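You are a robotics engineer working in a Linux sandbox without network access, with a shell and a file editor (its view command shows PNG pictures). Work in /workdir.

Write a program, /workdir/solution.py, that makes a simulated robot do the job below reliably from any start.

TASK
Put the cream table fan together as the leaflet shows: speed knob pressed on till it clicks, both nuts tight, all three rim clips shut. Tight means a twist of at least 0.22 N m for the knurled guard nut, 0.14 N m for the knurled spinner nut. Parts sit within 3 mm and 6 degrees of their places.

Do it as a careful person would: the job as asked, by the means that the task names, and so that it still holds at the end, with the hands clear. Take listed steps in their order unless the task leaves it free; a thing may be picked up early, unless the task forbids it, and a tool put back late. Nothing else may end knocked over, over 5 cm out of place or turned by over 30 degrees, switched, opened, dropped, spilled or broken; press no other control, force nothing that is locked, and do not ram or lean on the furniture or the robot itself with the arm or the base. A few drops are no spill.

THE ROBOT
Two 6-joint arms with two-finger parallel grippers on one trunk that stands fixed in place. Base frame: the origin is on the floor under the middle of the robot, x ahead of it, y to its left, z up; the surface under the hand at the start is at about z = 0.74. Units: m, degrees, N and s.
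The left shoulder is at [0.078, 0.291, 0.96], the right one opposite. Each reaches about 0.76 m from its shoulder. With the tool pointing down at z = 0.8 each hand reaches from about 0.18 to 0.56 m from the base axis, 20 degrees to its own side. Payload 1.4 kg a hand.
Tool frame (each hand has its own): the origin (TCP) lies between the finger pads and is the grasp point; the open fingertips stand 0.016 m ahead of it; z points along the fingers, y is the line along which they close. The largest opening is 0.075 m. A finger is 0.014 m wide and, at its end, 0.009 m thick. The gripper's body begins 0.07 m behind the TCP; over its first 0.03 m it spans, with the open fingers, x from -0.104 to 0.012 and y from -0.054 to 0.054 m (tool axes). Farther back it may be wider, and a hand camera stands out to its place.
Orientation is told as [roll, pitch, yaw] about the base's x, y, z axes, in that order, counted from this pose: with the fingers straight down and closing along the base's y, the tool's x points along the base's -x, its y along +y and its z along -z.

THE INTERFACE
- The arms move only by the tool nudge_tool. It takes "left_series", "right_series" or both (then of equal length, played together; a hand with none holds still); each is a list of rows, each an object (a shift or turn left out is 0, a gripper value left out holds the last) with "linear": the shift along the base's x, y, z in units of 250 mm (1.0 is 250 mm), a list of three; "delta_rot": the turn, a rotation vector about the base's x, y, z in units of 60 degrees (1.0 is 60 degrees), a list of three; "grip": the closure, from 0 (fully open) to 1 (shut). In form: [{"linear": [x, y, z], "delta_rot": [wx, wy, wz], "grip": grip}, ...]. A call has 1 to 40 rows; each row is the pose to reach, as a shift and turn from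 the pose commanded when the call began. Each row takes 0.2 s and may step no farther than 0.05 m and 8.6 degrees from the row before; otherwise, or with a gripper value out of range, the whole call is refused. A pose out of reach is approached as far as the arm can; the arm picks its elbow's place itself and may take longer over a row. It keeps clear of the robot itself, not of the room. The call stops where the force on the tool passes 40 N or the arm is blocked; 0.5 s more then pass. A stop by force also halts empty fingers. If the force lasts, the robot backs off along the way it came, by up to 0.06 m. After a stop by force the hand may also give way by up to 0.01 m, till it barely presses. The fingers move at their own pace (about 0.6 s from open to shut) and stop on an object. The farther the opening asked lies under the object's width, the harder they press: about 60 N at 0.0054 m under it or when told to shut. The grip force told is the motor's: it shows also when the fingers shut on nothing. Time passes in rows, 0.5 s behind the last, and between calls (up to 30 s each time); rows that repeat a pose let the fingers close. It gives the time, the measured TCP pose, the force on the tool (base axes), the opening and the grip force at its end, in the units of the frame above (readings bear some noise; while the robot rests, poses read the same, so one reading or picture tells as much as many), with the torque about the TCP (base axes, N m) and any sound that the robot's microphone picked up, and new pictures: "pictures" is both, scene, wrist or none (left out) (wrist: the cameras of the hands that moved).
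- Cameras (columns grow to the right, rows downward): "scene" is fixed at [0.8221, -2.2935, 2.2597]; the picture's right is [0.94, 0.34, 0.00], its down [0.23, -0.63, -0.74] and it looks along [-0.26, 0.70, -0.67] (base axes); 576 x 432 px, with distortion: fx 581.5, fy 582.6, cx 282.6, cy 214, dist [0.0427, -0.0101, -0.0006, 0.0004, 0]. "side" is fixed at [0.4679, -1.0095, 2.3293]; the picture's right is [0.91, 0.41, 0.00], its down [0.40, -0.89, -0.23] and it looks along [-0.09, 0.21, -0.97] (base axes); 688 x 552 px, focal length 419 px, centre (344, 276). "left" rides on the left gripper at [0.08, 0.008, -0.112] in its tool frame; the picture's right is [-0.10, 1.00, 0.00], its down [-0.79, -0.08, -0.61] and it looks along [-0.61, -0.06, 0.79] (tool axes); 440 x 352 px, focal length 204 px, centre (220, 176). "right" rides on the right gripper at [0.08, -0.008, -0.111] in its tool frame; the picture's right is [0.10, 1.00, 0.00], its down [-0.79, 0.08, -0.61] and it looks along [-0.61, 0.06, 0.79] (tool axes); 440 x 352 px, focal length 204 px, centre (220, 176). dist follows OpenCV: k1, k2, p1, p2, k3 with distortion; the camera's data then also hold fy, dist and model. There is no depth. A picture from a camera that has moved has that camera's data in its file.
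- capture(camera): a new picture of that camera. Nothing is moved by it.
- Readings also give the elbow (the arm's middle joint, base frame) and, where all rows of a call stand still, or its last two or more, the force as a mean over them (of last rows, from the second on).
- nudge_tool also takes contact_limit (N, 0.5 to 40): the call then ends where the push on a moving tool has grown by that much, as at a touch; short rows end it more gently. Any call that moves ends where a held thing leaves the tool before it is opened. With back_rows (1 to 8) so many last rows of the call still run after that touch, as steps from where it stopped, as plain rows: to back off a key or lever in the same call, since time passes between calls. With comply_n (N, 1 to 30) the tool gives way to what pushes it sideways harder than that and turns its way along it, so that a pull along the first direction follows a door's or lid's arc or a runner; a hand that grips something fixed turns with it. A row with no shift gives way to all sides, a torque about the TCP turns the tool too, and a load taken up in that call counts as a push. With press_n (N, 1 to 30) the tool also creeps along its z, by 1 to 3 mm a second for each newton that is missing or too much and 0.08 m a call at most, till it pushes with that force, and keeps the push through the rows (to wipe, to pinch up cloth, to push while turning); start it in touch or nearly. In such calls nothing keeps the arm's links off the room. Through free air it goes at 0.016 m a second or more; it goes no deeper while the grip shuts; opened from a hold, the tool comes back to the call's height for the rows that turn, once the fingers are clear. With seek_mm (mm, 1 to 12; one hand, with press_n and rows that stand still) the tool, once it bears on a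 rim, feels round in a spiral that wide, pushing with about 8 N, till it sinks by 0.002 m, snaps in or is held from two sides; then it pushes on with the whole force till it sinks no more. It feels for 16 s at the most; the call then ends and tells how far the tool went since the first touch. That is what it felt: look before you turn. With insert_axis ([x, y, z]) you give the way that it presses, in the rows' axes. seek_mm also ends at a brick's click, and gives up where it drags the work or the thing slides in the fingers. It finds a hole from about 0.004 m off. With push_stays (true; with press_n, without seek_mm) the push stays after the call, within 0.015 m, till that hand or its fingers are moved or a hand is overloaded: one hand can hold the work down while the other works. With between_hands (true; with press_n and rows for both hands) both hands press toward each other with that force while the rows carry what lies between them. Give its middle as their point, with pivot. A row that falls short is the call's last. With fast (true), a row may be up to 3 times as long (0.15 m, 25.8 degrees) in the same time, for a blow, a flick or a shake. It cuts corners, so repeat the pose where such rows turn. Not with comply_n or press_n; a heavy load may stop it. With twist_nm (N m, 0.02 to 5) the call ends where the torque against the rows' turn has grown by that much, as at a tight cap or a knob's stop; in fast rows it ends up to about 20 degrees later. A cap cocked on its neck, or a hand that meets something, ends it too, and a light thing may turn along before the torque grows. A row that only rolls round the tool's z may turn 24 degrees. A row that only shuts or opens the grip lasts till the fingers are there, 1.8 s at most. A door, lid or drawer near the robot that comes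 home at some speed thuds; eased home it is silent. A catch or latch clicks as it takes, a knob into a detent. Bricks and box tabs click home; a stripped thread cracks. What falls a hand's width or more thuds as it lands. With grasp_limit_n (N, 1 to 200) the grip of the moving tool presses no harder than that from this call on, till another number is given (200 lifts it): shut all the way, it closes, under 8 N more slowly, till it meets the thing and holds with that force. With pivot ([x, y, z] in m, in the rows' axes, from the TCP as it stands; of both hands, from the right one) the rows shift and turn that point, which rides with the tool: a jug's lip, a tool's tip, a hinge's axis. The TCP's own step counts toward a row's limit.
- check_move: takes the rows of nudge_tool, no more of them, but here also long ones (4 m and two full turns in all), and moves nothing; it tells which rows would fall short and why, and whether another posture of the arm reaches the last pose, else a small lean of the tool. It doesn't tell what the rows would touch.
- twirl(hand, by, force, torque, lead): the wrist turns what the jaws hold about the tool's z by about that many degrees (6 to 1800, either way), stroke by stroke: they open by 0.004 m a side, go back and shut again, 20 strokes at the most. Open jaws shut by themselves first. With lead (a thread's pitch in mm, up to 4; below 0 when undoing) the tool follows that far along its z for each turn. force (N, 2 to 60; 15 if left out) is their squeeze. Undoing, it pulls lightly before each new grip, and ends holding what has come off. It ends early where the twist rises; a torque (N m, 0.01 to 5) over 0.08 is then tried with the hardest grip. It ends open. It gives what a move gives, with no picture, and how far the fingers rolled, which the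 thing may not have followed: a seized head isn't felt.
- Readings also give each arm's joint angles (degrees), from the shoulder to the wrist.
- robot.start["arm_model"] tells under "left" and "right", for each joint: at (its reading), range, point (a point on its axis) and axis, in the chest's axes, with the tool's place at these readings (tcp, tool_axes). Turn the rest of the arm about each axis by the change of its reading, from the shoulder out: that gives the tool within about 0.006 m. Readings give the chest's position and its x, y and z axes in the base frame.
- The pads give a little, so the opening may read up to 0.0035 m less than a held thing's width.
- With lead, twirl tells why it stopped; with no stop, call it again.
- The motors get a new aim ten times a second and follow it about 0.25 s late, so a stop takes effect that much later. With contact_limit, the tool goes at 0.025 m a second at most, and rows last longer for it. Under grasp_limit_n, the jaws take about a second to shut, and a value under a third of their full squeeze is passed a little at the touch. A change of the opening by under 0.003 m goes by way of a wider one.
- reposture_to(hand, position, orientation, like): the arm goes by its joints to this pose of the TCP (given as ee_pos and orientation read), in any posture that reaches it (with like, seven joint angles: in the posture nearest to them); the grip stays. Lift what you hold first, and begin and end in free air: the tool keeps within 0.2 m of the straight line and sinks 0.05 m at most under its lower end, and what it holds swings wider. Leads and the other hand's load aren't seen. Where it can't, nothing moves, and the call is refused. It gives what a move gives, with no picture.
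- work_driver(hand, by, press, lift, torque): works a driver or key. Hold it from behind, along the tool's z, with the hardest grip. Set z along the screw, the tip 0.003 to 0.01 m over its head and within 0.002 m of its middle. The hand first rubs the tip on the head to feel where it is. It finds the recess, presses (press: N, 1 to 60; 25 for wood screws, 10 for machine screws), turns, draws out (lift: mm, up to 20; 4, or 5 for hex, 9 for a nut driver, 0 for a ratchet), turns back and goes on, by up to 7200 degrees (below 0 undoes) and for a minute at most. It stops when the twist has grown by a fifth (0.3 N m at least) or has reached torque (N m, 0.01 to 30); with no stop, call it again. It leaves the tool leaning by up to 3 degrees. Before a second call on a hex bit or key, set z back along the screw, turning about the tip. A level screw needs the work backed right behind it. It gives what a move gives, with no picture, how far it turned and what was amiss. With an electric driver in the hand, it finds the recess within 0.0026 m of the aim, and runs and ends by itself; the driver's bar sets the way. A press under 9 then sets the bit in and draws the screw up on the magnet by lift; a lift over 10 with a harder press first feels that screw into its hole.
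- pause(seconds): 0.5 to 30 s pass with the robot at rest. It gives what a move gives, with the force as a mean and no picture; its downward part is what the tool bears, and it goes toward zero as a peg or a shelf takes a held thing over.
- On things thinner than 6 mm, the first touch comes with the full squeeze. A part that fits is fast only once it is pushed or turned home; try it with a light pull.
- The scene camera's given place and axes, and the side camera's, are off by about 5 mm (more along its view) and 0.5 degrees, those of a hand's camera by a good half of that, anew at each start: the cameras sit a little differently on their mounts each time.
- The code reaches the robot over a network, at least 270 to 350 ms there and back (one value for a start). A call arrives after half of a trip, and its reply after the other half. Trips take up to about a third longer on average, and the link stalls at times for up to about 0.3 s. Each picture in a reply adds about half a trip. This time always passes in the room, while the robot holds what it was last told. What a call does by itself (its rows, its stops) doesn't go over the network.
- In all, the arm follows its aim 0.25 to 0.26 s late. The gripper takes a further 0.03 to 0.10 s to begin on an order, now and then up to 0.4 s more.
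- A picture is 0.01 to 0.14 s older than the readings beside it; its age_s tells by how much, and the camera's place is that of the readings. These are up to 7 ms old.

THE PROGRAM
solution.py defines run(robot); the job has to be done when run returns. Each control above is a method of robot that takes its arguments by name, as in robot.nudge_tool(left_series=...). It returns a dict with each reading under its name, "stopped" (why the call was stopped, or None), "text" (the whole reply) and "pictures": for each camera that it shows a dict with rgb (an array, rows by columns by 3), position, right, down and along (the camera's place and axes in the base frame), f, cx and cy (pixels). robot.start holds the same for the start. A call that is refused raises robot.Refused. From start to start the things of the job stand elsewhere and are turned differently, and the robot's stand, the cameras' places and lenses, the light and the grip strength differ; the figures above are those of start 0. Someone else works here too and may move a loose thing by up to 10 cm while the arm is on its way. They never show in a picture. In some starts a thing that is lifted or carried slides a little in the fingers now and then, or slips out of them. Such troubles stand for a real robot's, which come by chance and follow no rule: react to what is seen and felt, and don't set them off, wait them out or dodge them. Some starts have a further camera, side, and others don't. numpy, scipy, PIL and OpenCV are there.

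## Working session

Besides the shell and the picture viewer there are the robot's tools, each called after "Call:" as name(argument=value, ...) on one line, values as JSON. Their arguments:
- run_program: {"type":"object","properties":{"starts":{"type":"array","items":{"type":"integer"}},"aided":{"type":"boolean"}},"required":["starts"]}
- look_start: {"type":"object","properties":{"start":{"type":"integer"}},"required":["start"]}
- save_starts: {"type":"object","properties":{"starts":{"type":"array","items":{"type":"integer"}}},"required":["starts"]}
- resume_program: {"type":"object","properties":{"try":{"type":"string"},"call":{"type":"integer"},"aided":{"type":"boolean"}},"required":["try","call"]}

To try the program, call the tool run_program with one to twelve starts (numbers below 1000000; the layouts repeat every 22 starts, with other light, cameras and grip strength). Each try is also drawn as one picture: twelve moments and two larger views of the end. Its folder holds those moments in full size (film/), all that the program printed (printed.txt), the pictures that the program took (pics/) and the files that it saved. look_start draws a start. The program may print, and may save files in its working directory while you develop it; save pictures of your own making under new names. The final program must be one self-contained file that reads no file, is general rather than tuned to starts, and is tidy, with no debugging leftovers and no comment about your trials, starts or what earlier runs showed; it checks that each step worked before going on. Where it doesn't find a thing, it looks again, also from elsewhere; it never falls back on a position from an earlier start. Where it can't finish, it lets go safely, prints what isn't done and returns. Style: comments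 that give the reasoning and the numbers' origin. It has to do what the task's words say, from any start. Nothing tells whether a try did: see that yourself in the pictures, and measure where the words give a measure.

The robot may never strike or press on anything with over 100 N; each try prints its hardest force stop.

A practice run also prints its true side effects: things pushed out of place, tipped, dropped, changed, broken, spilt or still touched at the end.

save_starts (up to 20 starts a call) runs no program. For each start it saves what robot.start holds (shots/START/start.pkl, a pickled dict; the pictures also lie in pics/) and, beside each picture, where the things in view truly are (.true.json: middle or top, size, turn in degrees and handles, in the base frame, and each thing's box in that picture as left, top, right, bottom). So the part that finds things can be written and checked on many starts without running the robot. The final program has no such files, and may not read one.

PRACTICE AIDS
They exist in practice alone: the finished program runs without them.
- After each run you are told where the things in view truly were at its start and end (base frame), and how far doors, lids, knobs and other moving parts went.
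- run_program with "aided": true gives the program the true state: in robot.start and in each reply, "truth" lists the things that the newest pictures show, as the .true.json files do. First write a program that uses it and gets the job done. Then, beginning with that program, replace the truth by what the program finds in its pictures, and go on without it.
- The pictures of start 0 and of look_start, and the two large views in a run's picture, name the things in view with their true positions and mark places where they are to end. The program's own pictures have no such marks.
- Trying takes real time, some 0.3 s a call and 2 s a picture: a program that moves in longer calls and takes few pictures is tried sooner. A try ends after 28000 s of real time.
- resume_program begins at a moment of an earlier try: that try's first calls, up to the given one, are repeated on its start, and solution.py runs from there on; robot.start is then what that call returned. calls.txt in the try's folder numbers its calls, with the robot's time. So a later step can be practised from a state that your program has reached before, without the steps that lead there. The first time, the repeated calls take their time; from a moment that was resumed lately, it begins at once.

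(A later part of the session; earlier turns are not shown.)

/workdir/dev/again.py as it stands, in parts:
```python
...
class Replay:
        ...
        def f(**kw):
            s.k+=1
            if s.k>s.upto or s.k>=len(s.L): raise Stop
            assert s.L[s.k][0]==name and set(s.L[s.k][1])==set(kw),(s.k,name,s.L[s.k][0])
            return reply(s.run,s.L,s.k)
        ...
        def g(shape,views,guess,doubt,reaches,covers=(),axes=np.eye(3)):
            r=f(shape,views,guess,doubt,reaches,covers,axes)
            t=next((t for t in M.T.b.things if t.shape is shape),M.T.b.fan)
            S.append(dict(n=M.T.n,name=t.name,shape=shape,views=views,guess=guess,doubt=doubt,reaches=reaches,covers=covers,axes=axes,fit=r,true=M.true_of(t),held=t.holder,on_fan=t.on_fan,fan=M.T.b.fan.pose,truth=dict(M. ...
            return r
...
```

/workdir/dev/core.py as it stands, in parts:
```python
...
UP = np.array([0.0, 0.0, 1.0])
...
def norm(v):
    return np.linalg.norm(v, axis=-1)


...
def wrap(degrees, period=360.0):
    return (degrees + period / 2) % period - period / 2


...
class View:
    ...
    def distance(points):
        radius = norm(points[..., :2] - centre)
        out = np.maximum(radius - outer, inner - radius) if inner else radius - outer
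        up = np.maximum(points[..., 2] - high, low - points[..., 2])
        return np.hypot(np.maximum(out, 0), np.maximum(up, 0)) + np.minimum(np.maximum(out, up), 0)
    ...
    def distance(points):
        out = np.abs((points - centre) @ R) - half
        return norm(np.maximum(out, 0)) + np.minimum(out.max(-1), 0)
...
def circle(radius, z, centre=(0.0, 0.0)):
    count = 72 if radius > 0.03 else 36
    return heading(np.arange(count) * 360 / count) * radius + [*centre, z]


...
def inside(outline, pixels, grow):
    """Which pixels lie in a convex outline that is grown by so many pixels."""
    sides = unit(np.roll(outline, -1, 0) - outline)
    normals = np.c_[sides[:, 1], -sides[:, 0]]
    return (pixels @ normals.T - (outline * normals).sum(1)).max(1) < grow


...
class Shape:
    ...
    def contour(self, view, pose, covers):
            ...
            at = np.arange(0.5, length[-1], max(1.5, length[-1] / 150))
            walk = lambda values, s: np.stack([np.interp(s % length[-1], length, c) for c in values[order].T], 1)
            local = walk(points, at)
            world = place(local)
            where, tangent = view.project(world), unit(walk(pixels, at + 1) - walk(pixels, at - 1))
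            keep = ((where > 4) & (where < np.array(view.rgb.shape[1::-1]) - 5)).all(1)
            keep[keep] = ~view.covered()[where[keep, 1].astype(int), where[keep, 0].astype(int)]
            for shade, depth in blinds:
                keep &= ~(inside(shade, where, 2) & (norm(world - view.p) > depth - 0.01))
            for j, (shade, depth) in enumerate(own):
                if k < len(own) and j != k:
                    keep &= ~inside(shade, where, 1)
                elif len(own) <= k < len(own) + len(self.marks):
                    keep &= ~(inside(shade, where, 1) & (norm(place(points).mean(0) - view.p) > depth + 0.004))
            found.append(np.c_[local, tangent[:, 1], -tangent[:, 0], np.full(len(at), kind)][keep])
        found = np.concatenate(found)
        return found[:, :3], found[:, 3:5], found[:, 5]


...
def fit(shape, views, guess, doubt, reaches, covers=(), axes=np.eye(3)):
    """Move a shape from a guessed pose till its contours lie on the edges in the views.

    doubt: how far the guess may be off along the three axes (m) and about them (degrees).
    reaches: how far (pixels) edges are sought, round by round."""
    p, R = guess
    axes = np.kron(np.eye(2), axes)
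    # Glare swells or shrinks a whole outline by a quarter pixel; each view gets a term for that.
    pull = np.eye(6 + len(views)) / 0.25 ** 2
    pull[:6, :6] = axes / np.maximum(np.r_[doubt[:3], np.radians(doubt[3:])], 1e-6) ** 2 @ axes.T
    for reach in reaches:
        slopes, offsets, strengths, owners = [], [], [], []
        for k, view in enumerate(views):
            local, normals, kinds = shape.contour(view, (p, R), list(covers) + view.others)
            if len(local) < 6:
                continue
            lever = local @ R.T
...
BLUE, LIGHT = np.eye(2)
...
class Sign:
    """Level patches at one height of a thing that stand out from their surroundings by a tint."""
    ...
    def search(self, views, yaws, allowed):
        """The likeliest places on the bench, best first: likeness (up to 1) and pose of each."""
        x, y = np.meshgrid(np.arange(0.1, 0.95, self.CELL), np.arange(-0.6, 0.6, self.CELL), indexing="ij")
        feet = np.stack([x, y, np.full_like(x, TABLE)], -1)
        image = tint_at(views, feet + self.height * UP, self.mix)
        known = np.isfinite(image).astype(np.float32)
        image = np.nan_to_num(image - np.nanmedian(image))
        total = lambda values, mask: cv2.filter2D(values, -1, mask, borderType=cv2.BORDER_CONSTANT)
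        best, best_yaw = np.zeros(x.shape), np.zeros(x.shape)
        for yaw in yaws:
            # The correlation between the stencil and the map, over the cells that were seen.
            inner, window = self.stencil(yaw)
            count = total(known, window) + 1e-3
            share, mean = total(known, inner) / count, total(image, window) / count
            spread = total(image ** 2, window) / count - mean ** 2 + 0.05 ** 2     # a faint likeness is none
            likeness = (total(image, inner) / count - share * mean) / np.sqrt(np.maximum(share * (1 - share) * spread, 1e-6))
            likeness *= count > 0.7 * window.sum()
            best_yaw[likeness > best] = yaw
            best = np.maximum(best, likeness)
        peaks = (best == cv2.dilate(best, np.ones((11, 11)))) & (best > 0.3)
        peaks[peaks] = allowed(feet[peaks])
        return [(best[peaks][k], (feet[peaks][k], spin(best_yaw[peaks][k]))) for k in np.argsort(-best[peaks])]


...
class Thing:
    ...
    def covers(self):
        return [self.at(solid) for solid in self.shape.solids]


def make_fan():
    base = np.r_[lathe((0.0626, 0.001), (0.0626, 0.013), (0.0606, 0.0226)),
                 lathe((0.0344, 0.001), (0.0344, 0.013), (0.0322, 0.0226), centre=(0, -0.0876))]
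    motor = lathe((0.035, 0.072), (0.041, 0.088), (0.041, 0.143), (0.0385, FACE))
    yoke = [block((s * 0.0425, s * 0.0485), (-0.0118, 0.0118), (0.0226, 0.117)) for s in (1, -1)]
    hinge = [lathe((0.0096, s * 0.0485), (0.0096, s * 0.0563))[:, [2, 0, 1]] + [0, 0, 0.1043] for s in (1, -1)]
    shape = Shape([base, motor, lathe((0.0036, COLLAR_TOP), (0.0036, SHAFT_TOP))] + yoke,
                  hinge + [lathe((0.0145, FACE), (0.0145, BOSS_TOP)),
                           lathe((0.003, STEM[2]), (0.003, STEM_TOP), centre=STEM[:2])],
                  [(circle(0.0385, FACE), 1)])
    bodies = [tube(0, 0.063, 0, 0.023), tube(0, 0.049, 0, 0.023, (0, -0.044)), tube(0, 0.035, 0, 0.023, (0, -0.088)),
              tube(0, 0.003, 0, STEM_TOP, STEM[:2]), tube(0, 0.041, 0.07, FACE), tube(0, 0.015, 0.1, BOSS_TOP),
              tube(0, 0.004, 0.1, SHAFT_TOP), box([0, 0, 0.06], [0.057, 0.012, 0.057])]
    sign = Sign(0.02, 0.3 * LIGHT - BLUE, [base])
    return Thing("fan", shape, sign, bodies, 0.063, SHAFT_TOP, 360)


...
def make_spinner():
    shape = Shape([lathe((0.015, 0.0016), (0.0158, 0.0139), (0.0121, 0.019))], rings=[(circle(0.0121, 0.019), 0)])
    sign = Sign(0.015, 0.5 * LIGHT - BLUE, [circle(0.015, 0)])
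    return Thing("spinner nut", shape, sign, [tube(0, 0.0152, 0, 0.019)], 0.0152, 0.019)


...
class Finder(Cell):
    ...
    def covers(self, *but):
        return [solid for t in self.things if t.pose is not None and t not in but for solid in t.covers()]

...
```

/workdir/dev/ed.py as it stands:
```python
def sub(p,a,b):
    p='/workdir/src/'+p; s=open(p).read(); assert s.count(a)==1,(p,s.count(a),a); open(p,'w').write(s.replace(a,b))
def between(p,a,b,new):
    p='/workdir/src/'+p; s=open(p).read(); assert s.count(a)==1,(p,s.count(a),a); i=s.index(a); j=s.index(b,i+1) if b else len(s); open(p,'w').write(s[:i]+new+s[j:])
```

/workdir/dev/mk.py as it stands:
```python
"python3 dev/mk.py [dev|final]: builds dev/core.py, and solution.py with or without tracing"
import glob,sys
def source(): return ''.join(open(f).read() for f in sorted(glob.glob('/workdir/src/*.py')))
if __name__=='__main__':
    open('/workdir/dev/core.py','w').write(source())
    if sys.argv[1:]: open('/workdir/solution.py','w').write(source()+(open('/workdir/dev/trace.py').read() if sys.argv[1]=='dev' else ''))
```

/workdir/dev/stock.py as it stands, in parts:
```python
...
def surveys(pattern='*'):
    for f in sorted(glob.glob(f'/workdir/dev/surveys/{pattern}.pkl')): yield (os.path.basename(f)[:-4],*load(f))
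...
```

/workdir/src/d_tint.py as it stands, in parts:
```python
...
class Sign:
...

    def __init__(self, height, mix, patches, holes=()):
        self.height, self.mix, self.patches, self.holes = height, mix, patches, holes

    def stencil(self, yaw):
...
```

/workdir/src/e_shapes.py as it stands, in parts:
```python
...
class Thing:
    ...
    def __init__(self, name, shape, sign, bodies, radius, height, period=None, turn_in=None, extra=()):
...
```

View /workdir/pics/a.png

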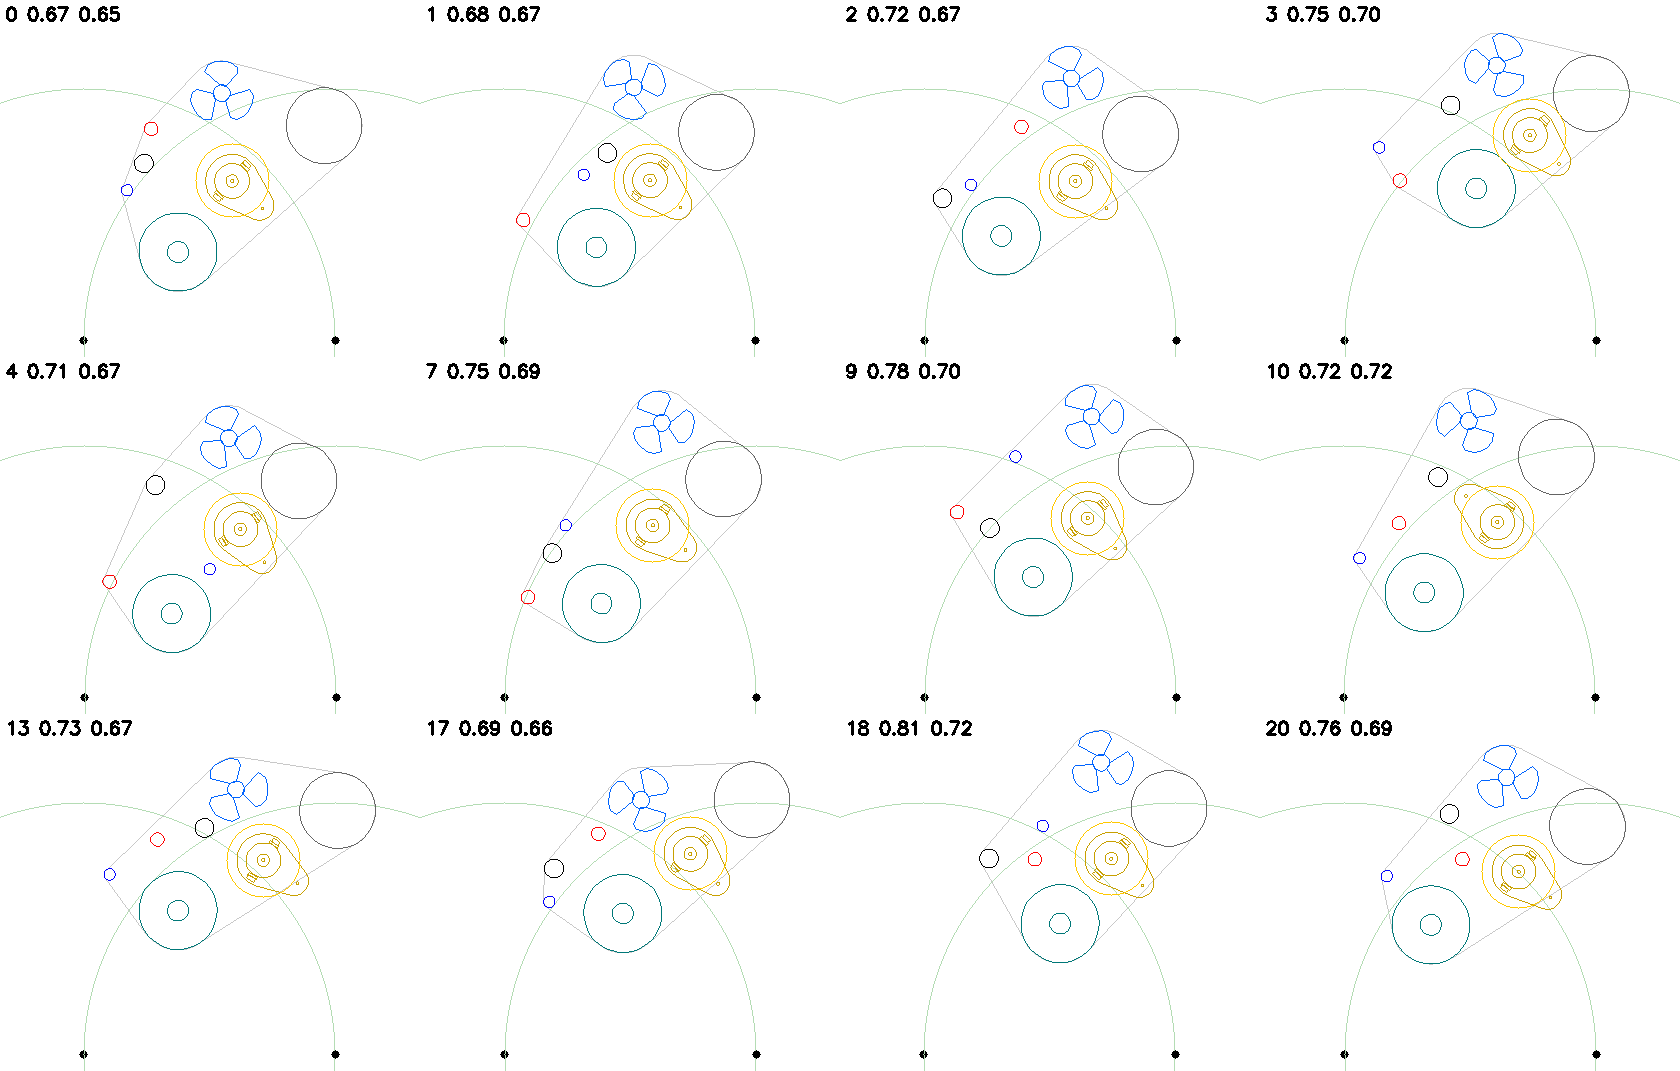

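```bash
cd /workdir && export OMP_NUM_THREADS=1 OPENBLAS_NUM_THREADS=1 && cat > /tmp/e.py <<'E'
import sys; sys.path.insert(0,'dev'); from ed import *
sub('src/d_tint.py',"""        image = np.nan_to_num(image - np.nanmedian(image))
""","""        # Contrast counts up to a limit only, or something gaudy would outdo the pale parts.
        image = 0.3 * np.tanh(np.nan_to_num(image - np.nanmedian(image)) / 0.3)
""")
sub('src/e_shapes.py',"Sign(0.02, 0.3 * LIGHT - BLUE, [base])","Sign(0.02, 0.6 * LIGHT - BLUE, [base])")
sub('src/e_shapes.py',"Sign(0.015, 0.5 * LIGHT - BLUE, [circle(0.015, 0)])","Sign(0.015, LIGHT - 0.5 * BLUE, [circle(0.015, 0)])")
sub('src/d_fit.py',"""    # Glare swells or shrinks a whole outline by a quarter pixel; each view gets a term for that.
    pull = np.eye(6 + len(views)) / 0.25 ** 2""","""    # Glare swells or shrinks a whole outline by half a pixel; each view gets a term for that.
    pull = np.eye(6 + len(views)) / 0.5 ** 2""")
sub('src/d_fit.py',"inside(shade, where, 2) &","inside(shade, where, 1) &")
E
python3 /tmp/e.py && python3 dev/mk.py && cat dev/ed.py && cat > /tmp/a.py <<'E'
import sys,time; sys.path.insert(0,'dev')
from stock import *
from core import *
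np.set_printoptions(linewidth=200,suppress=True,precision=2)
for name,b,V,T in surveys(sys.argv[1]):
    out=name+' '
    for t in b.things:
        others=[o for o in b.things if o is not t and o.pose is not None]
        allowed=lambda feet: np.min([np.ones(len(feet))]+[o.distance(feet+0.008*UP) for o in others],0)>0.6*t.radius
        yaws=np.arange(0,t.period,10.0) if t.period and not t.turn_in else [0.0]
        C=t.sign.search(V,yaws,allowed)
        k=next((k for k,(l,g) in enumerate(C) if norm((g[0]-T[t.name][0])[:2])<0.035),None)
        if k is None: out+=' | %s NONE'%t.name[:4]; continue
        F=[fit(t.shape,V,g,[0.006,0.006,0.006,0,0,5*(len(yaws)>1)],(7,5,4,3,2,1.5),b.covers(t)) for l,g in C[:max(k+1,2)]]
        t.pose=F[k].pose
        out+=' | %s #%d l%.2f s%.2f/%.2f'%(t.name[:4],k,C[k][0],F[k].support,max([f.support for j,f in enumerate(F) if j!=k]+[0]))
        if len(yaws)>1: out+=' y%.0f'%wrap(t.yaw-T[t.name][1],t.period)
    print(out,flush=True)
E
ls dev/surveys; (python3 /tmp/a.py '026_start4*' > /tmp/o1 & python3 /tmp/a.py '026_start5*' > /tmp/o2; python3 /tmp/a.py '027*' >> /tmp/o2; wait); cat /tmp/o1 /tmp/o2
```

```text
026_start44.pkl
026_start45.pkl
026_start46.pkl
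026_start47.pkl
026_start48.pkl
026_start49.pkl
026_start50.pkl
026_start51.pkl
026_start52.pkl
026_start53.pkl
026_start54.pkl
027_start0.pkl
027_start1.pkl
668 left 3 [0. 0. 0.] [0.4286, -0.0378, 0.9466] [-4.9, -33.8, -8.3] [0.8, -0.1, 1.5]
669 left 4 [-11.1   4.1  35.9] [0.4173, -0.0334, 0.9795] [-4.5, -33.3, -8.6] [-0.5, 0.3, -0.2]
670 left 16 [ 203.7   59.6 -177. ] [0.6218, 0.0276, 0.8098] [-4.9, -40.8, -53.5] [-1.8, 0.3, 0.4]
671 left 4 [-12.3 -12.4 -13.9] [0.607, 0.0146, 0.7878] [-5.4, -40.3, -53.5] [2.2, -0.7, 0.0]
673 left 4 [  0.1  -3.2 -14.9] [0.612, 0.0104, 0.7844] [-4.3, -41.9, -54.3] [-0.6, -0.5, -0.2]
674 left 4 [ -4.9   1.  -11.5] [0.6057, 0.0128, 0.7687] [-5.2, -40.8, -53.8] [1.0, 0.6, 0.5]
675 left 3 [ 1.4 -1.4  4.2] [0.6067, 0.0101, 0.7738] [-5.2, -40.9, -53.7] [-1.8, 0.5, -0.4]
676 left 6 [  0.3   1.2 -14.9] [0.6083, 0.0097, 0.7653] [-5.1, -41.1, -54.0] [4.2, -3.1, 0.4]
677 left 19 [-65.7 110.9  -2.1] [0.5447, 0.1168, 0.7571] [-4.7, -41.8, -54.7] [1.1, -0.9, 0.8]
678 left 6 [ 5.7 -4.4 27.7] [0.543, 0.1171, 0.7768] [-5.4, -40.6, -53.7] [-0.5, 0.3, -0.3]
679 left 4 [-1.7  0.4 26.8] [0.5416, 0.1178, 0.8034] [-5.8, -40.2, -53.3] [0.2, 0.4, -0.7]
680 left 14 [-28.3 -40.8 122.4] [0.5158, 0.0778, 0.9292] [-7.5, -9.4, 29.1] [4.1, -1.9, 0.8]
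681 left 3 [  0.  -11.7 -11.2] [0.5151, 0.0662, 0.9226] [-7.7, -9.3, 29.1] [-3.8, 2.5, -0.5]
683 left 3 [-0.2 12.7 13.5] [0.5153, 0.0764, 0.9292] [-7.2, -9.0, 29.2] [-2.2, 0.0, -1.0]
684 left 21 [ 53.   42.5 -71.6] [0.5682, 0.1189, 0.864] [8.4, -23.0, -110.4] [-2.4, 1.3, -1.0]
686 left 20 [-308.6  260.1  167.1] [0.2624, 0.3803, 1.0281] [-2.8, -6.6, 18.7] [0.3, -0.9, 0.6]
687 left 19 [ 352.6 -333.8 -219.5] [0.614, 0.0486, 0.8118] [-29.2, -21.3, 6.2] [-1.5, 0.0, -0.1]
688 left 4 [-14.4 -16.6 -13.9] [0.5976, 0.0316, 0.791] [-29.2, -20.4, 6.0] [1.6, -0.2, -2.0]
690 left 4 [ -0.4  -2.3 -16.2] [0.5979, 0.0291, 0.779] [-29.8, -21.7, 6.1] [1.1, -0.8, 1.0]
691 left 3 [-0.7  0.2 -4.2] [0.5986, 0.029, 0.7779] [-29.7, -21.6, 6.1] [-1.1, 1.1, 0.9]
692 left 3 [-1.4  0.3 -3.1] [0.5967, 0.0307, 0.7735] [-29.5, -21.2, 6.1] [-6.5, 1.8, 1.3]
693 left 6 [  1.   -0.5 -12.7] [0.5977, 0.0281, 0.7672] [-29.6, -21.4, 6.0] [-1.4, 1.0, 1.7]
694 left 11 [-45.3  52.5  -1.2] [0.5597, 0.0731, 0.7666] [-30.9, -23.0, 6.4] [0.9, -1.2, 1.9]
695 left 6 [ 9.2 -6.8 33.3] [0.5577, 0.0739, 0.7851] [-29.4, -20.7, 6.3] [0.0, -0.5, 1.3]
696 left 4 [-7.   6.  16.2] [0.5541, 0.0775, 0.8044] [-29.2, -20.4, 6.3] [0.8, -0.8, 0.1]
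697 left 7 [-39.7   4.1 113.5] [0.5146, 0.0841, 0.9181] [-13.1, -17.1, 3.3] [0.5, -0.3, 0.4]
698 left 3 [ -0.6 -13.1 -11.2] [0.5127, 0.0713, 0.914] [-12.8, -17.5, 3.1] [-0.8, 0.6, 0.1]
668 left 3 [0. 0. 0.] [0.4286, -0.0378, 0.9466] [-4.9, -33.8, -8.3] [0.8, -0.1, 1.5]
669 left 4 [-11.1   4.1  35.9] [0.4173, -0.0334, 0.9795] [-4.5, -33.3, -8.6] [-0.5, 0.3, -0.2]
670 left 16 [ 203.7   59.6 -177. ] [0.6218, 0.0276, 0.8098] [-4.9, -40.8, -53.5] [-1.8, 0.3, 0.4]
671 left 4 [-12.3 -12.4 -13.9] [0.607, 0.0146, 0.7878] [-5.4, -40.3, -53.5] [2.2, -0.7, 0.0]
673 left 4 [  0.1  -3.2 -14.9] [0.612, 0.0104, 0.7844] [-4.3, -41.9, -54.3] [-0.6, -0.5, -0.2]
674 left 4 [ -4.9   1.  -11.5] [0.6057, 0.0128, 0.7687] [-5.2, -40.8, -53.8] [1.0, 0.6, 0.5]
675 left 3 [ 1.4 -1.4  4.2] [0.6067, 0.0101, 0.7738] [-5.2, -40.9, -53.7] [-1.8, 0.5, -0.4]
676 left 6 [  0.3   1.2 -14.9] [0.6083, 0.0097, 0.7653] [-5.1, -41.1, -54.0] [4.2, -3.1, 0.4]
677 left 19 [-65.7 110.9  -2.1] [0.5447, 0.1168, 0.7571] [-4.7, -41.8, -54.7] [1.1, -0.9, 0.8]
678 left 6 [ 5.7 -4.4 27.7] [0.543, 0.1171, 0.7768] [-5.4, -40.6, -53.7] [-0.5, 0.3, -0.3]
679 left 4 [-1.7  0.4 26.8] [0.5416, 0.1178, 0.8034] [-5.8, -40.2, -53.3] [0.2, 0.4, -0.7]
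680 left 14 [-28.3 -40.8 122.4] [0.5158, 0.0778, 0.9292] [-7.5, -9.4, 29.1] [4.1, -1.9, 0.8]
681 left 3 [  0.  -11.7 -11.2] [0.5151, 0.0662, 0.9226] [-7.7, -9.3, 29.1] [-3.8, 2.5, -0.5]
683 left 3 [-0.2 12.7 13.5] [0.5153, 0.0764, 0.9292] [-7.2, -9.0, 29.2] [-2.2, 0.0, -1.0]
684 left 21 [ 53.   42.5 -71.6] [0.5682, 0.1189, 0.864] [8.4, -23.0, -110.4] [-2.4, 1.3, -1.0]
686 left 20 [-308.6  260.1  167.1] [0.2624, 0.3803, 1.0281] [-2.8, -6.6, 18.7] [0.3, -0.9, 0.6]
687 left 19 [ 352.6 -333.8 -219.5] [0.614, 0.0486, 0.8118] [-29.2, -21.3, 6.2] [-1.5, 0.0, -0.1]
688 left 4 [-14.4 -16.6 -13.9] [0.5976, 0.0316, 0.791] [-29.2, -20.4, 6.0] [1.6, -0.2, -2.0]
690 left 4 [ -0.4  -2.3 -16.2] [0.5979, 0.0291, 0.779] [-29.8, -21.7, 6.1] [1.1, -0.8, 1.0]
691 left 3 [-0.7  0.2 -4.2] [0.5986, 0.029, 0.7779] [-29.7, -21.6, 6.1] [-1.1, 1.1, 0.9]
692 left 3 [-1.4  0.3 -3.1] [0.5967, 0.0307, 0.7735] [-29.5, -21.2, 6.1] [-6.5, 1.8, 1.3]
693 left 6 [  1.   -0.5 -12.7] [0.5977, 0.0281, 0.7672] [-29.6, -21.4, 6.0] [-1.4, 1.0, 1.7]
694 left 11 [-45.3  52.5  -1.2] [0.5597, 0.0731, 0.7666] [-30.9, -23.0, 6.4] [0.9, -1.2, 1.9]
695 left 6 [ 9.2 -6.8 33.3] [0.5577, 0.0739, 0.7851] [-29.4, -20.7, 6.3] [0.0, -0.5, 1.3]
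696 left 4 [-7.   6.  16.2] [0.5541, 0.0775, 0.8044] [-29.2, -20.4, 6.3] [0.8, -0.8, 0.1]
697 left 7 [-39.7   4.1 113.5] [0.5146, 0.0841, 0.9181] [-13.1, -17.1, 3.3] [0.5, -0.3, 0.4]
698 left 3 [ -0.6 -13.1 -11.2] [0.5127, 0.0713, 0.914] [-12.8, -17.5, 3.1] [-0.8, 0.6, 0.1]
668 left 3 [0. 0. 0.] [0.4286, -0.0378, 0.9466] [-4.9, -33.8, -8.3] [0.8, -0.1, 1.5]
669 left 4 [-11.1   4.1  35.9] [0.4173, -0.0334, 0.9795] [-4.5, -33.3, -8.6] [-0.5, 0.3, -0.2]
670 left 16 [ 203.7   59.6 -177. ] [0.6218, 0.0276, 0.8098] [-4.9, -40.8, -53.5] [-1.8, 0.3, 0.4]
671 left 4 [-12.3 -12.4 -13.9] [0.607, 0.0146, 0.7878] [-5.4, -40.3, -53.5] [2.2, -0.7, 0.0]
673 left 4 [  0.1  -3.2 -14.9] [0.612, 0.0104, 0.7844] [-4.3, -41.9, -54.3] [-0.6, -0.5, -0.2]
674 left 4 [ -4.9   1.  -11.5] [0.6057, 0.0128, 0.7687] [-5.2, -40.8, -53.8] [1.0, 0.6, 0.5]
675 left 3 [ 1.4 -1.4  4.2] [0.6067, 0.0101, 0.7738] [-5.2, -40.9, -53.7] [-1.8, 0.5, -0.4]
676 left 6 [  0.3   1.2 -14.9] [0.6083, 0.0097, 0.7653] [-5.1, -41.1, -54.0] [4.2, -3.1, 0.4]
677 left 19 [-65.7 110.9  -2.1] [0.5447, 0.1168, 0.7571] [-4.7, -41.8, -54.7] [1.1, -0.9, 0.8]
678 left 6 [ 5.7 -4.4 27.7] [0.543, 0.1171, 0.7768] [-5.4, -40.6, -53.7] [-0.5, 0.3, -0.3]
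679 left 4 [-1.7  0.4 26.8] [0.5416, 0.1178, 0.8034] [-5.8, -40.2, -53.3] [0.2, 0.4, -0.7]
680 left 14 [-28.3 -40.8 122.4] [0.5158, 0.0778, 0.9292] [-7.5, -9.4, 29.1] [4.1, -1.9, 0.8]
681 left 3 [  0.  -11.7 -11.2] [0.5151, 0.0662, 0.9226] [-7.7, -9.3, 29.1] [-3.8, 2.5, -0.5]
683 left 3 [-0.2 12.7 13.5] [0.5153, 0.0764, 0.9292] [-7.2, -9.0, 29.2] [-2.2, 0.0, -1.0]
684 left 21 [ 53.   42.5 -71.6] [0.5682, 0.1189, 0.864] [8.4, -23.0, -110.4] [-2.4, 1.3, -1.0]
686 left 20 [-308.6  260.1  167.1] [0.2624, 0.3803, 1.0281] [-2.8, -6.6, 18.7] [0.3, -0.9, 0.6]
687 left 19 [ 352.6 -333.8 -219.5] [0.614, 0.0486, 0.8118] [-29.2, -21.3, 6.2] [-1.5, 0.0, -0.1]
688 left 4 [-14.4 -16.6 -13.9] [0.5976, 0.0316, 0.791] [-29.2, -20.4, 6.0] [1.6, -0.2, -2.0]
690 left 4 [ -0.4  -2.3 -16.2] [0.5979, 0.0291, 0.779] [-29.8, -21.7, 6.1] [1.1, -0.8, 1.0]
691 left 3 [-0.7  0.2 -4.2] [0.5986, 0.029, 0.7779] [-29.7, -21.6, 6.1] [-1.1, 1.1, 0.9]
692 left 3 [-1.4  0.3 -3.1] [0.5967, 0.0307, 0.7735] [-29.5, -21.2, 6.1] [-6.5, 1.8, 1.3]
693 left 6 [  1.   -0.5 -12.7] [0.5977, 0.0281, 0.7672] [-29.6, -21.4, 6.0] [-1.4, 1.0, 1.7]
694 left 11 [-45.3  52.5  -1.2] [0.5597, 0.0731, 0.7666] [-30.9, -23.0, 6.4] [0.9, -1.2, 1.9]
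695 left 6 [ 9.2 -6.8 33.3] [0.5577, 0.0739, 0.7851] [-29.4, -20.7, 6.3] [0.0, -0.5, 1.3]
696 left 4 [-7.   6.  16.2] [0.5541, 0.0775, 0.8044] [-29.2, -20.4, 6.3] [0.8, -0.8, 0.1]
697 left 7 [-39.7   4.1 113.5] [0.5146, 0.0841, 0.9181] [-13.1, -17.1, 3.3] [0.5, -0.3, 0.4]
698 left 3 [ -0.6 -13.1 -11.2] [0.5127, 0.0713, 0.914] [-12.8, -17.5, 3.1] [-0.8, 0.6, 0.1]Traceback (most recent call last):
  File "/tmp/e.py", line 2, in <module>
    sub('src/d_tint.py',"""        image = np.nan_to_num(image - np.nanmedian(image))
    ~~~^^^^^^^^^^^^^^^^^^^^^^^^^^^^^^^^^^^^^^^^^^^^^^^^^^^^^^^^^^^^^^^^^^^^^^^^^^^^^^
    ""","""        # Contrast counts up to a limit only, or something gaudy would outdo the pale parts.
    ^^^^^^^^^^^^^^^^^^^^^^^^^^^^^^^^^^^^^^^^^^^^^^^^^^^^^^^^^^^^^^^^^^^^^^^^^^^^^^^^^^^^^^^^^^^^^^^^^^^
            image = 0.3 * np.tanh(np.nan_to_num(image - np.nanmedian(image)) / 0.3)
            ^^^^^^^^^^^^^^^^^^^^^^^^^^^^^^^^^^^^^^^^^^^^^^^^^^^^^^^^^^^^^^^^^^^^^^^
    """)
    ^^^^
  File "/workdir/dev/ed.py", line 2, in sub
    p='/workdir/src/'+p; s=open(p).read(); assert s.count(a)==1,(p,s.count(a),a); open(p,'w').write(s.replace(a,b))
                           ~~~~^^^
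FileNotFoundError: [Errno 2] No such file or directory: '/workdir/src/src/d_tint.py'
```

```bash
cd /workdir && export OMP_NUM_THREADS=1 OPENBLAS_NUM_THREADS=1 && sed -i "s#'src/#'#" /tmp/e.py && python3 /tmp/e.py && python3 dev/mk.py; cat dev/ed.py; cat > dev/loc.py <<'E'
import sys,time; sys.path.insert(0,'/workdir/dev')
from stock import *
from core import *
np.set_printoptions(linewidth=200,suppress=True,precision=2)
for name,b,V,T in surveys(sys.argv[1]):
    out=name[9:]+' '
    for t in b.things:
        others=[o for o in b.things if o is not t and o.pose is not None]
        allowed=lambda feet: np.min([np.ones(len(feet))]+[o.distance(feet+0.008*UP) for o in others],0)>0.6*t.radius
        yaws=np.arange(0,t.period,10.0) if t.period and not t.turn_in else [0.0]
        C=t.sign.search(V,yaws,allowed)
        k=next((k for k,(l,g) in enumerate(C) if norm((g[0]-T[t.name][0])[:2])<0.035),None)
        if k is None: out+=' | %s NONE'%t.name[:4]; continue
        F=[fit(t.shape,V,g,[0.006,0.006,0.006,0,0,5*(len(yaws)>1)],(7,5,4,3,2,1.5),b.covers(t)) for l,g in C[:max(k+1,2)]]
        t.pose=F[k].pose
        out+=' | %s #%d l%.2f s%.2f/%.2f'%(t.name[:4],k,C[k][0],F[k].support,max([f.support for j,f in enumerate(F) if j!=k]+[0]))
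        if len(yaws)>1: out+=' y%.0f'%wrap(t.yaw-T[t.name][1],t.period)
    print(out.replace('0.','.'),flush=True)
E
(python3 dev/loc.py '026_start4*' > /tmp/o1 & python3 dev/loc.py '026_start5*' > /tmp/o2; python3 dev/loc.py '027*' >> /tmp/o2; wait); cat /tmp/o1 /tmp/o2
```

```text
def sub(p,a,b):
    p='/workdir/src/'+p; s=open(p).read(); assert s.count(a)==1,(p,s.count(a),a); open(p,'w').write(s.replace(a,b))
def between(p,a,b,new):
    p='/workdir/src/'+p; s=open(p).read(); assert s.count(a)==1,(p,s.count(a),a); i=s.index(a); j=s.index(b,i+1) if b else len(s); open(p,'w').write(s[:i]+new+s[j:])
44  | fan #0 l.82 s.77/.18 y-0 | fron #0 l.73 s.83/.18 | prop #0 l.68 s.89/.17 y1 | rear #0 l.57 s.83/.06 | guar #0 l.82 s.84/.35 | spee #2 l.70 s.94/.46 | spin #0 l.79 s.89/.29
45  | fan #1 l.60 s.80/.16 y-2 | fron #0 l.74 s.83/.15 | prop #0 l.70 s.90/.19 y-1 | rear NONE | guar #0 l.84 s.93/.35 | spee #0 l.75 s.93/.47 | spin #0 l.74 s.88/.28
46  | fan #0 l.82 s.88/.25 y2 | fron #0 l.71 s.89/.23 | prop #0 l.71 s.91/.23 y2 | rear #0 l.72 s.93/.18 | guar #1 l.54 s.91/.38 | spee #1 l.75 s.96/.53 | spin #0 l.80 s.96/.48
47  | fan #0 l.70 s.81/.27 y2 | fron #0 l.70 s.83/.20 | prop #0 l.59 s.86/.25 y2 | rear #0 l.44 s.83/.16 | guar #0 l.83 s.86/.34 | spee #2 l.61 s.95/.45 | spin #0 l.77 s.88/.08
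48  | fan #0 l.67 s.85/.27 y-1 | fron #0 l.72 s.91/.22 | prop #0 l.67 s.91/.21 y-0 | rear #0 l.45 s.92/.06 | guar #0 l.81 s.91/.42 | spee #0 l.73 s.97/.50 | spin #0 l.63 s.86/.61
49  | fan #0 l.85 s.82/.24 y-1 | fron #0 l.68 s.91/.22 | prop #0 l.65 s.91/.39 y-1 | rear #0 l.64 s.92/.13 | guar #0 l.77 s.86/.36 | spee #2 l.68 s.96/.47 | spin #0 l.87 s.84/.31
50  | fan #0 l.78 s.82/.22 y0 | fron #0 l.72 s.90/.23 | prop #0 l.68 s.91/.24 y1 | rear #0 l.63 s.92/.15 | guar #0 l.79 s.94/.46 | spee #0 l.73 s.96/.48 | spin #0 l.62 s.92/.26
51  | fan #0 l.72 s.86/.20 y-1 | fron #0 l.75 s.89/.20 | prop #0 l.69 s.90/.33 y-1 | rear #3 l.39 s.93/.18 | guar #0 l.79 s.93/.49 | spee #0 l.73 s.97/.54 | spin #0 l.79 s.85/.52
52  | fan #0 l.68 s.69/.22 y-2 | fron #0 l.69 s.81/.16 | prop #0 l.62 s.87/.14 y-1 | rear #5 l.36 s.84/.26 | guar #0 l.83 s.88/.33 | spee #2 l.62 s.95/.45 | spin #0 l.69 s.81/.46
53  | fan #0 l.57 s.79/.19 y-0 | fron #0 l.78 s.86/.12 | prop #0 l.71 s.90/.28 y0 | rear NONE | guar #0 l.77 s.86/.18 | spee #1 l.63 s.98/.42 | spin #0 l.84 s.89/.21
54  | fan #0 l.78 s.83/.23 y0 | fron #0 l.71 s.90/.09 | prop #0 l.70 s.89/.25 y-0 | rear #0 l.54 s.88/.12 | guar #0 l.81 s.87/.30 | spee #2 l.68 s.95/.49 | spin #0 l.78 s.90/.34
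0  | fan #0 l.77 s.77/.19 y0 | fron #0 l.67 s.84/.19 | prop #0 l.63 s.89/.17 y1 | rear #0 l.45 s.85/.16 | guar #0 l.74 s.83/.29 | spee #1 l.67 s.95/.47 | spin #0 l.81 s.90/.36
1  | fan #0 l.70 s.85/.19 y-2 | fron #0 l.71 s.88/.20 | prop #0 l.68 s.88/.22 y-1 | rear #0 l.47 s.90/.19 | guar #0 l.77 s.54/.32 | spee #1 l.74 s.96/.47 | spin #0 l.70 s.77/.33
```

```bash
cd /workdir && export OMP_NUM_THREADS=1 OPENBLAS_NUM_THREADS=1 && cat > /tmp/e.py <<'E'
import sys; sys.path.insert(0,'dev'); from ed import *
sub('d_tint.py',"""        # Contrast counts up to a limit only, or something gaudy would outdo the pale parts.
        image = 0.3 * np.tanh(np.nan_to_num(image - np.nanmedian(image)) / 0.3)
""","""        image = self.limit * np.tanh(np.nan_to_num(image - np.nanmedian(image)) / self.limit)
""")
sub('d_tint.py',"""    def __init__(self, height, mix, patches, holes=()):
        self.height, self.mix, self.patches, self.holes = height, mix, patches, holes
""","""    def __init__(self, height, mix, patches, holes=(), limit=2.0):
        self.height, self.mix, self.patches, self.holes = height, mix, patches, holes
        self.limit = limit      # to the contrast that counts: else anything gaudy would outdo a pale part
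""")
sub('e_shapes.py',"0.6 * LIGHT - BLUE, [base])","0.6 * LIGHT - BLUE, [base], limit=0.3)")
sub('e_shapes.py',"LIGHT - 0.5 * BLUE, [circle(0.015, 0)])","LIGHT - 0.5 * BLUE, [circle(0.015, 0)], limit=0.3)")
E
python3 /tmp/e.py && python3 dev/mk.py; (python3 dev/loc.py '026_start4*' > /tmp/o1 & python3 dev/loc.py '026_start5*' > /tmp/o2; python3 dev/loc.py '027*' >> /tmp/o2; wait); cat /tmp/o1 /tmp/o2 | cut -d'|' -f1,3-7
```

```text
44  | fron #0 l.89 s.83/.18 | prop #0 l.75 s.89/.17 y1 | rear #0 l.78 s.83/.22 | guar #0 l.80 s.84/.36 | spee #0 l.85 s.94/.46 
45  | fron #0 l.90 s.83/.15 | prop #0 l.74 s.90/.29 y-1 | rear #0 l.65 s.83/.17 | guar #0 l.77 s.93/.32 | spee #0 l.90 s.93/.34 
46  | fron #0 l.86 s.89/.23 | prop #0 l.77 s.91/.26 y2 | rear #0 l.83 s.93/.18 | guar #0 l.80 s.91/.36 | spee #0 l.90 s.96/.53 
47  | fron #0 l.78 s.83/.14 | prop #0 l.63 s.86/.25 y2 | rear #0 l.59 s.83/.20 | guar #0 l.78 s.86/.30 | spee #0 l.80 s.95/.45 
48  | fron #0 l.88 s.91/.16 | prop #0 l.71 s.91/.38 y-0 | rear #0 l.77 s.92/.06 | guar #0 l.73 s.91/.37 | spee #0 l.87 s.97/.44 
49  | fron #0 l.83 s.91/.23 | prop #0 l.79 s.91/.22 y-1 | rear #0 l.81 s.92/.10 | guar #0 l.73 s.86/.36 | spee #0 l.82 s.96/.44 
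50  | fron #0 l.87 s.90/.11 | prop #0 l.74 s.91/.23 y1 | rear #0 l.77 s.92/.22 | guar #0 l.77 s.94/.46 | spee #0 l.80 s.96/.48 
51  | fron #0 l.90 s.89/.20 | prop #0 l.72 s.90/.27 y-1 | rear #0 l.76 s.93/.10 | guar #0 l.73 s.93/.38 | spee #0 l.87 s.97/.54 
52  | fron #0 l.85 s.81/.11 | prop #0 l.71 s.87/.10 y-1 | rear #0 l.71 s.84/.17 | guar #0 l.79 s.88/.33 | spee #0 l.82 s.95/.44 
53  | fron #0 l.92 s.86/.17 | prop #0 l.79 s.90/.08 y0 | rear #0 l.70 s.87/.16 | guar #0 l.69 s.86/.14 | spee #0 l.85 s.98/.22 
54  | fron #0 l.87 s.90/.09 | prop #0 l.77 s.89/.22 y-0 | rear #0 l.78 s.88/.11 | guar #0 l.72 s.86/.28 | spee #0 l.86 s.95/.48 
0  | fron #0 l.89 s.84/.19 | prop #0 l.74 s.89/.27 y1 | rear #0 l.73 s.85/.16 | guar #0 l.83 s.83/.29 | spee #0 l.89 s.95/.47 
1  | fron #0 l.87 s.88/.09 | prop #0 l.73 s.88/.27 y-1 | rear #0 l.72 s.90/.16 | guar #0 l.73 s.76/.28 | spee #0 l.88 s.96/.47 
```

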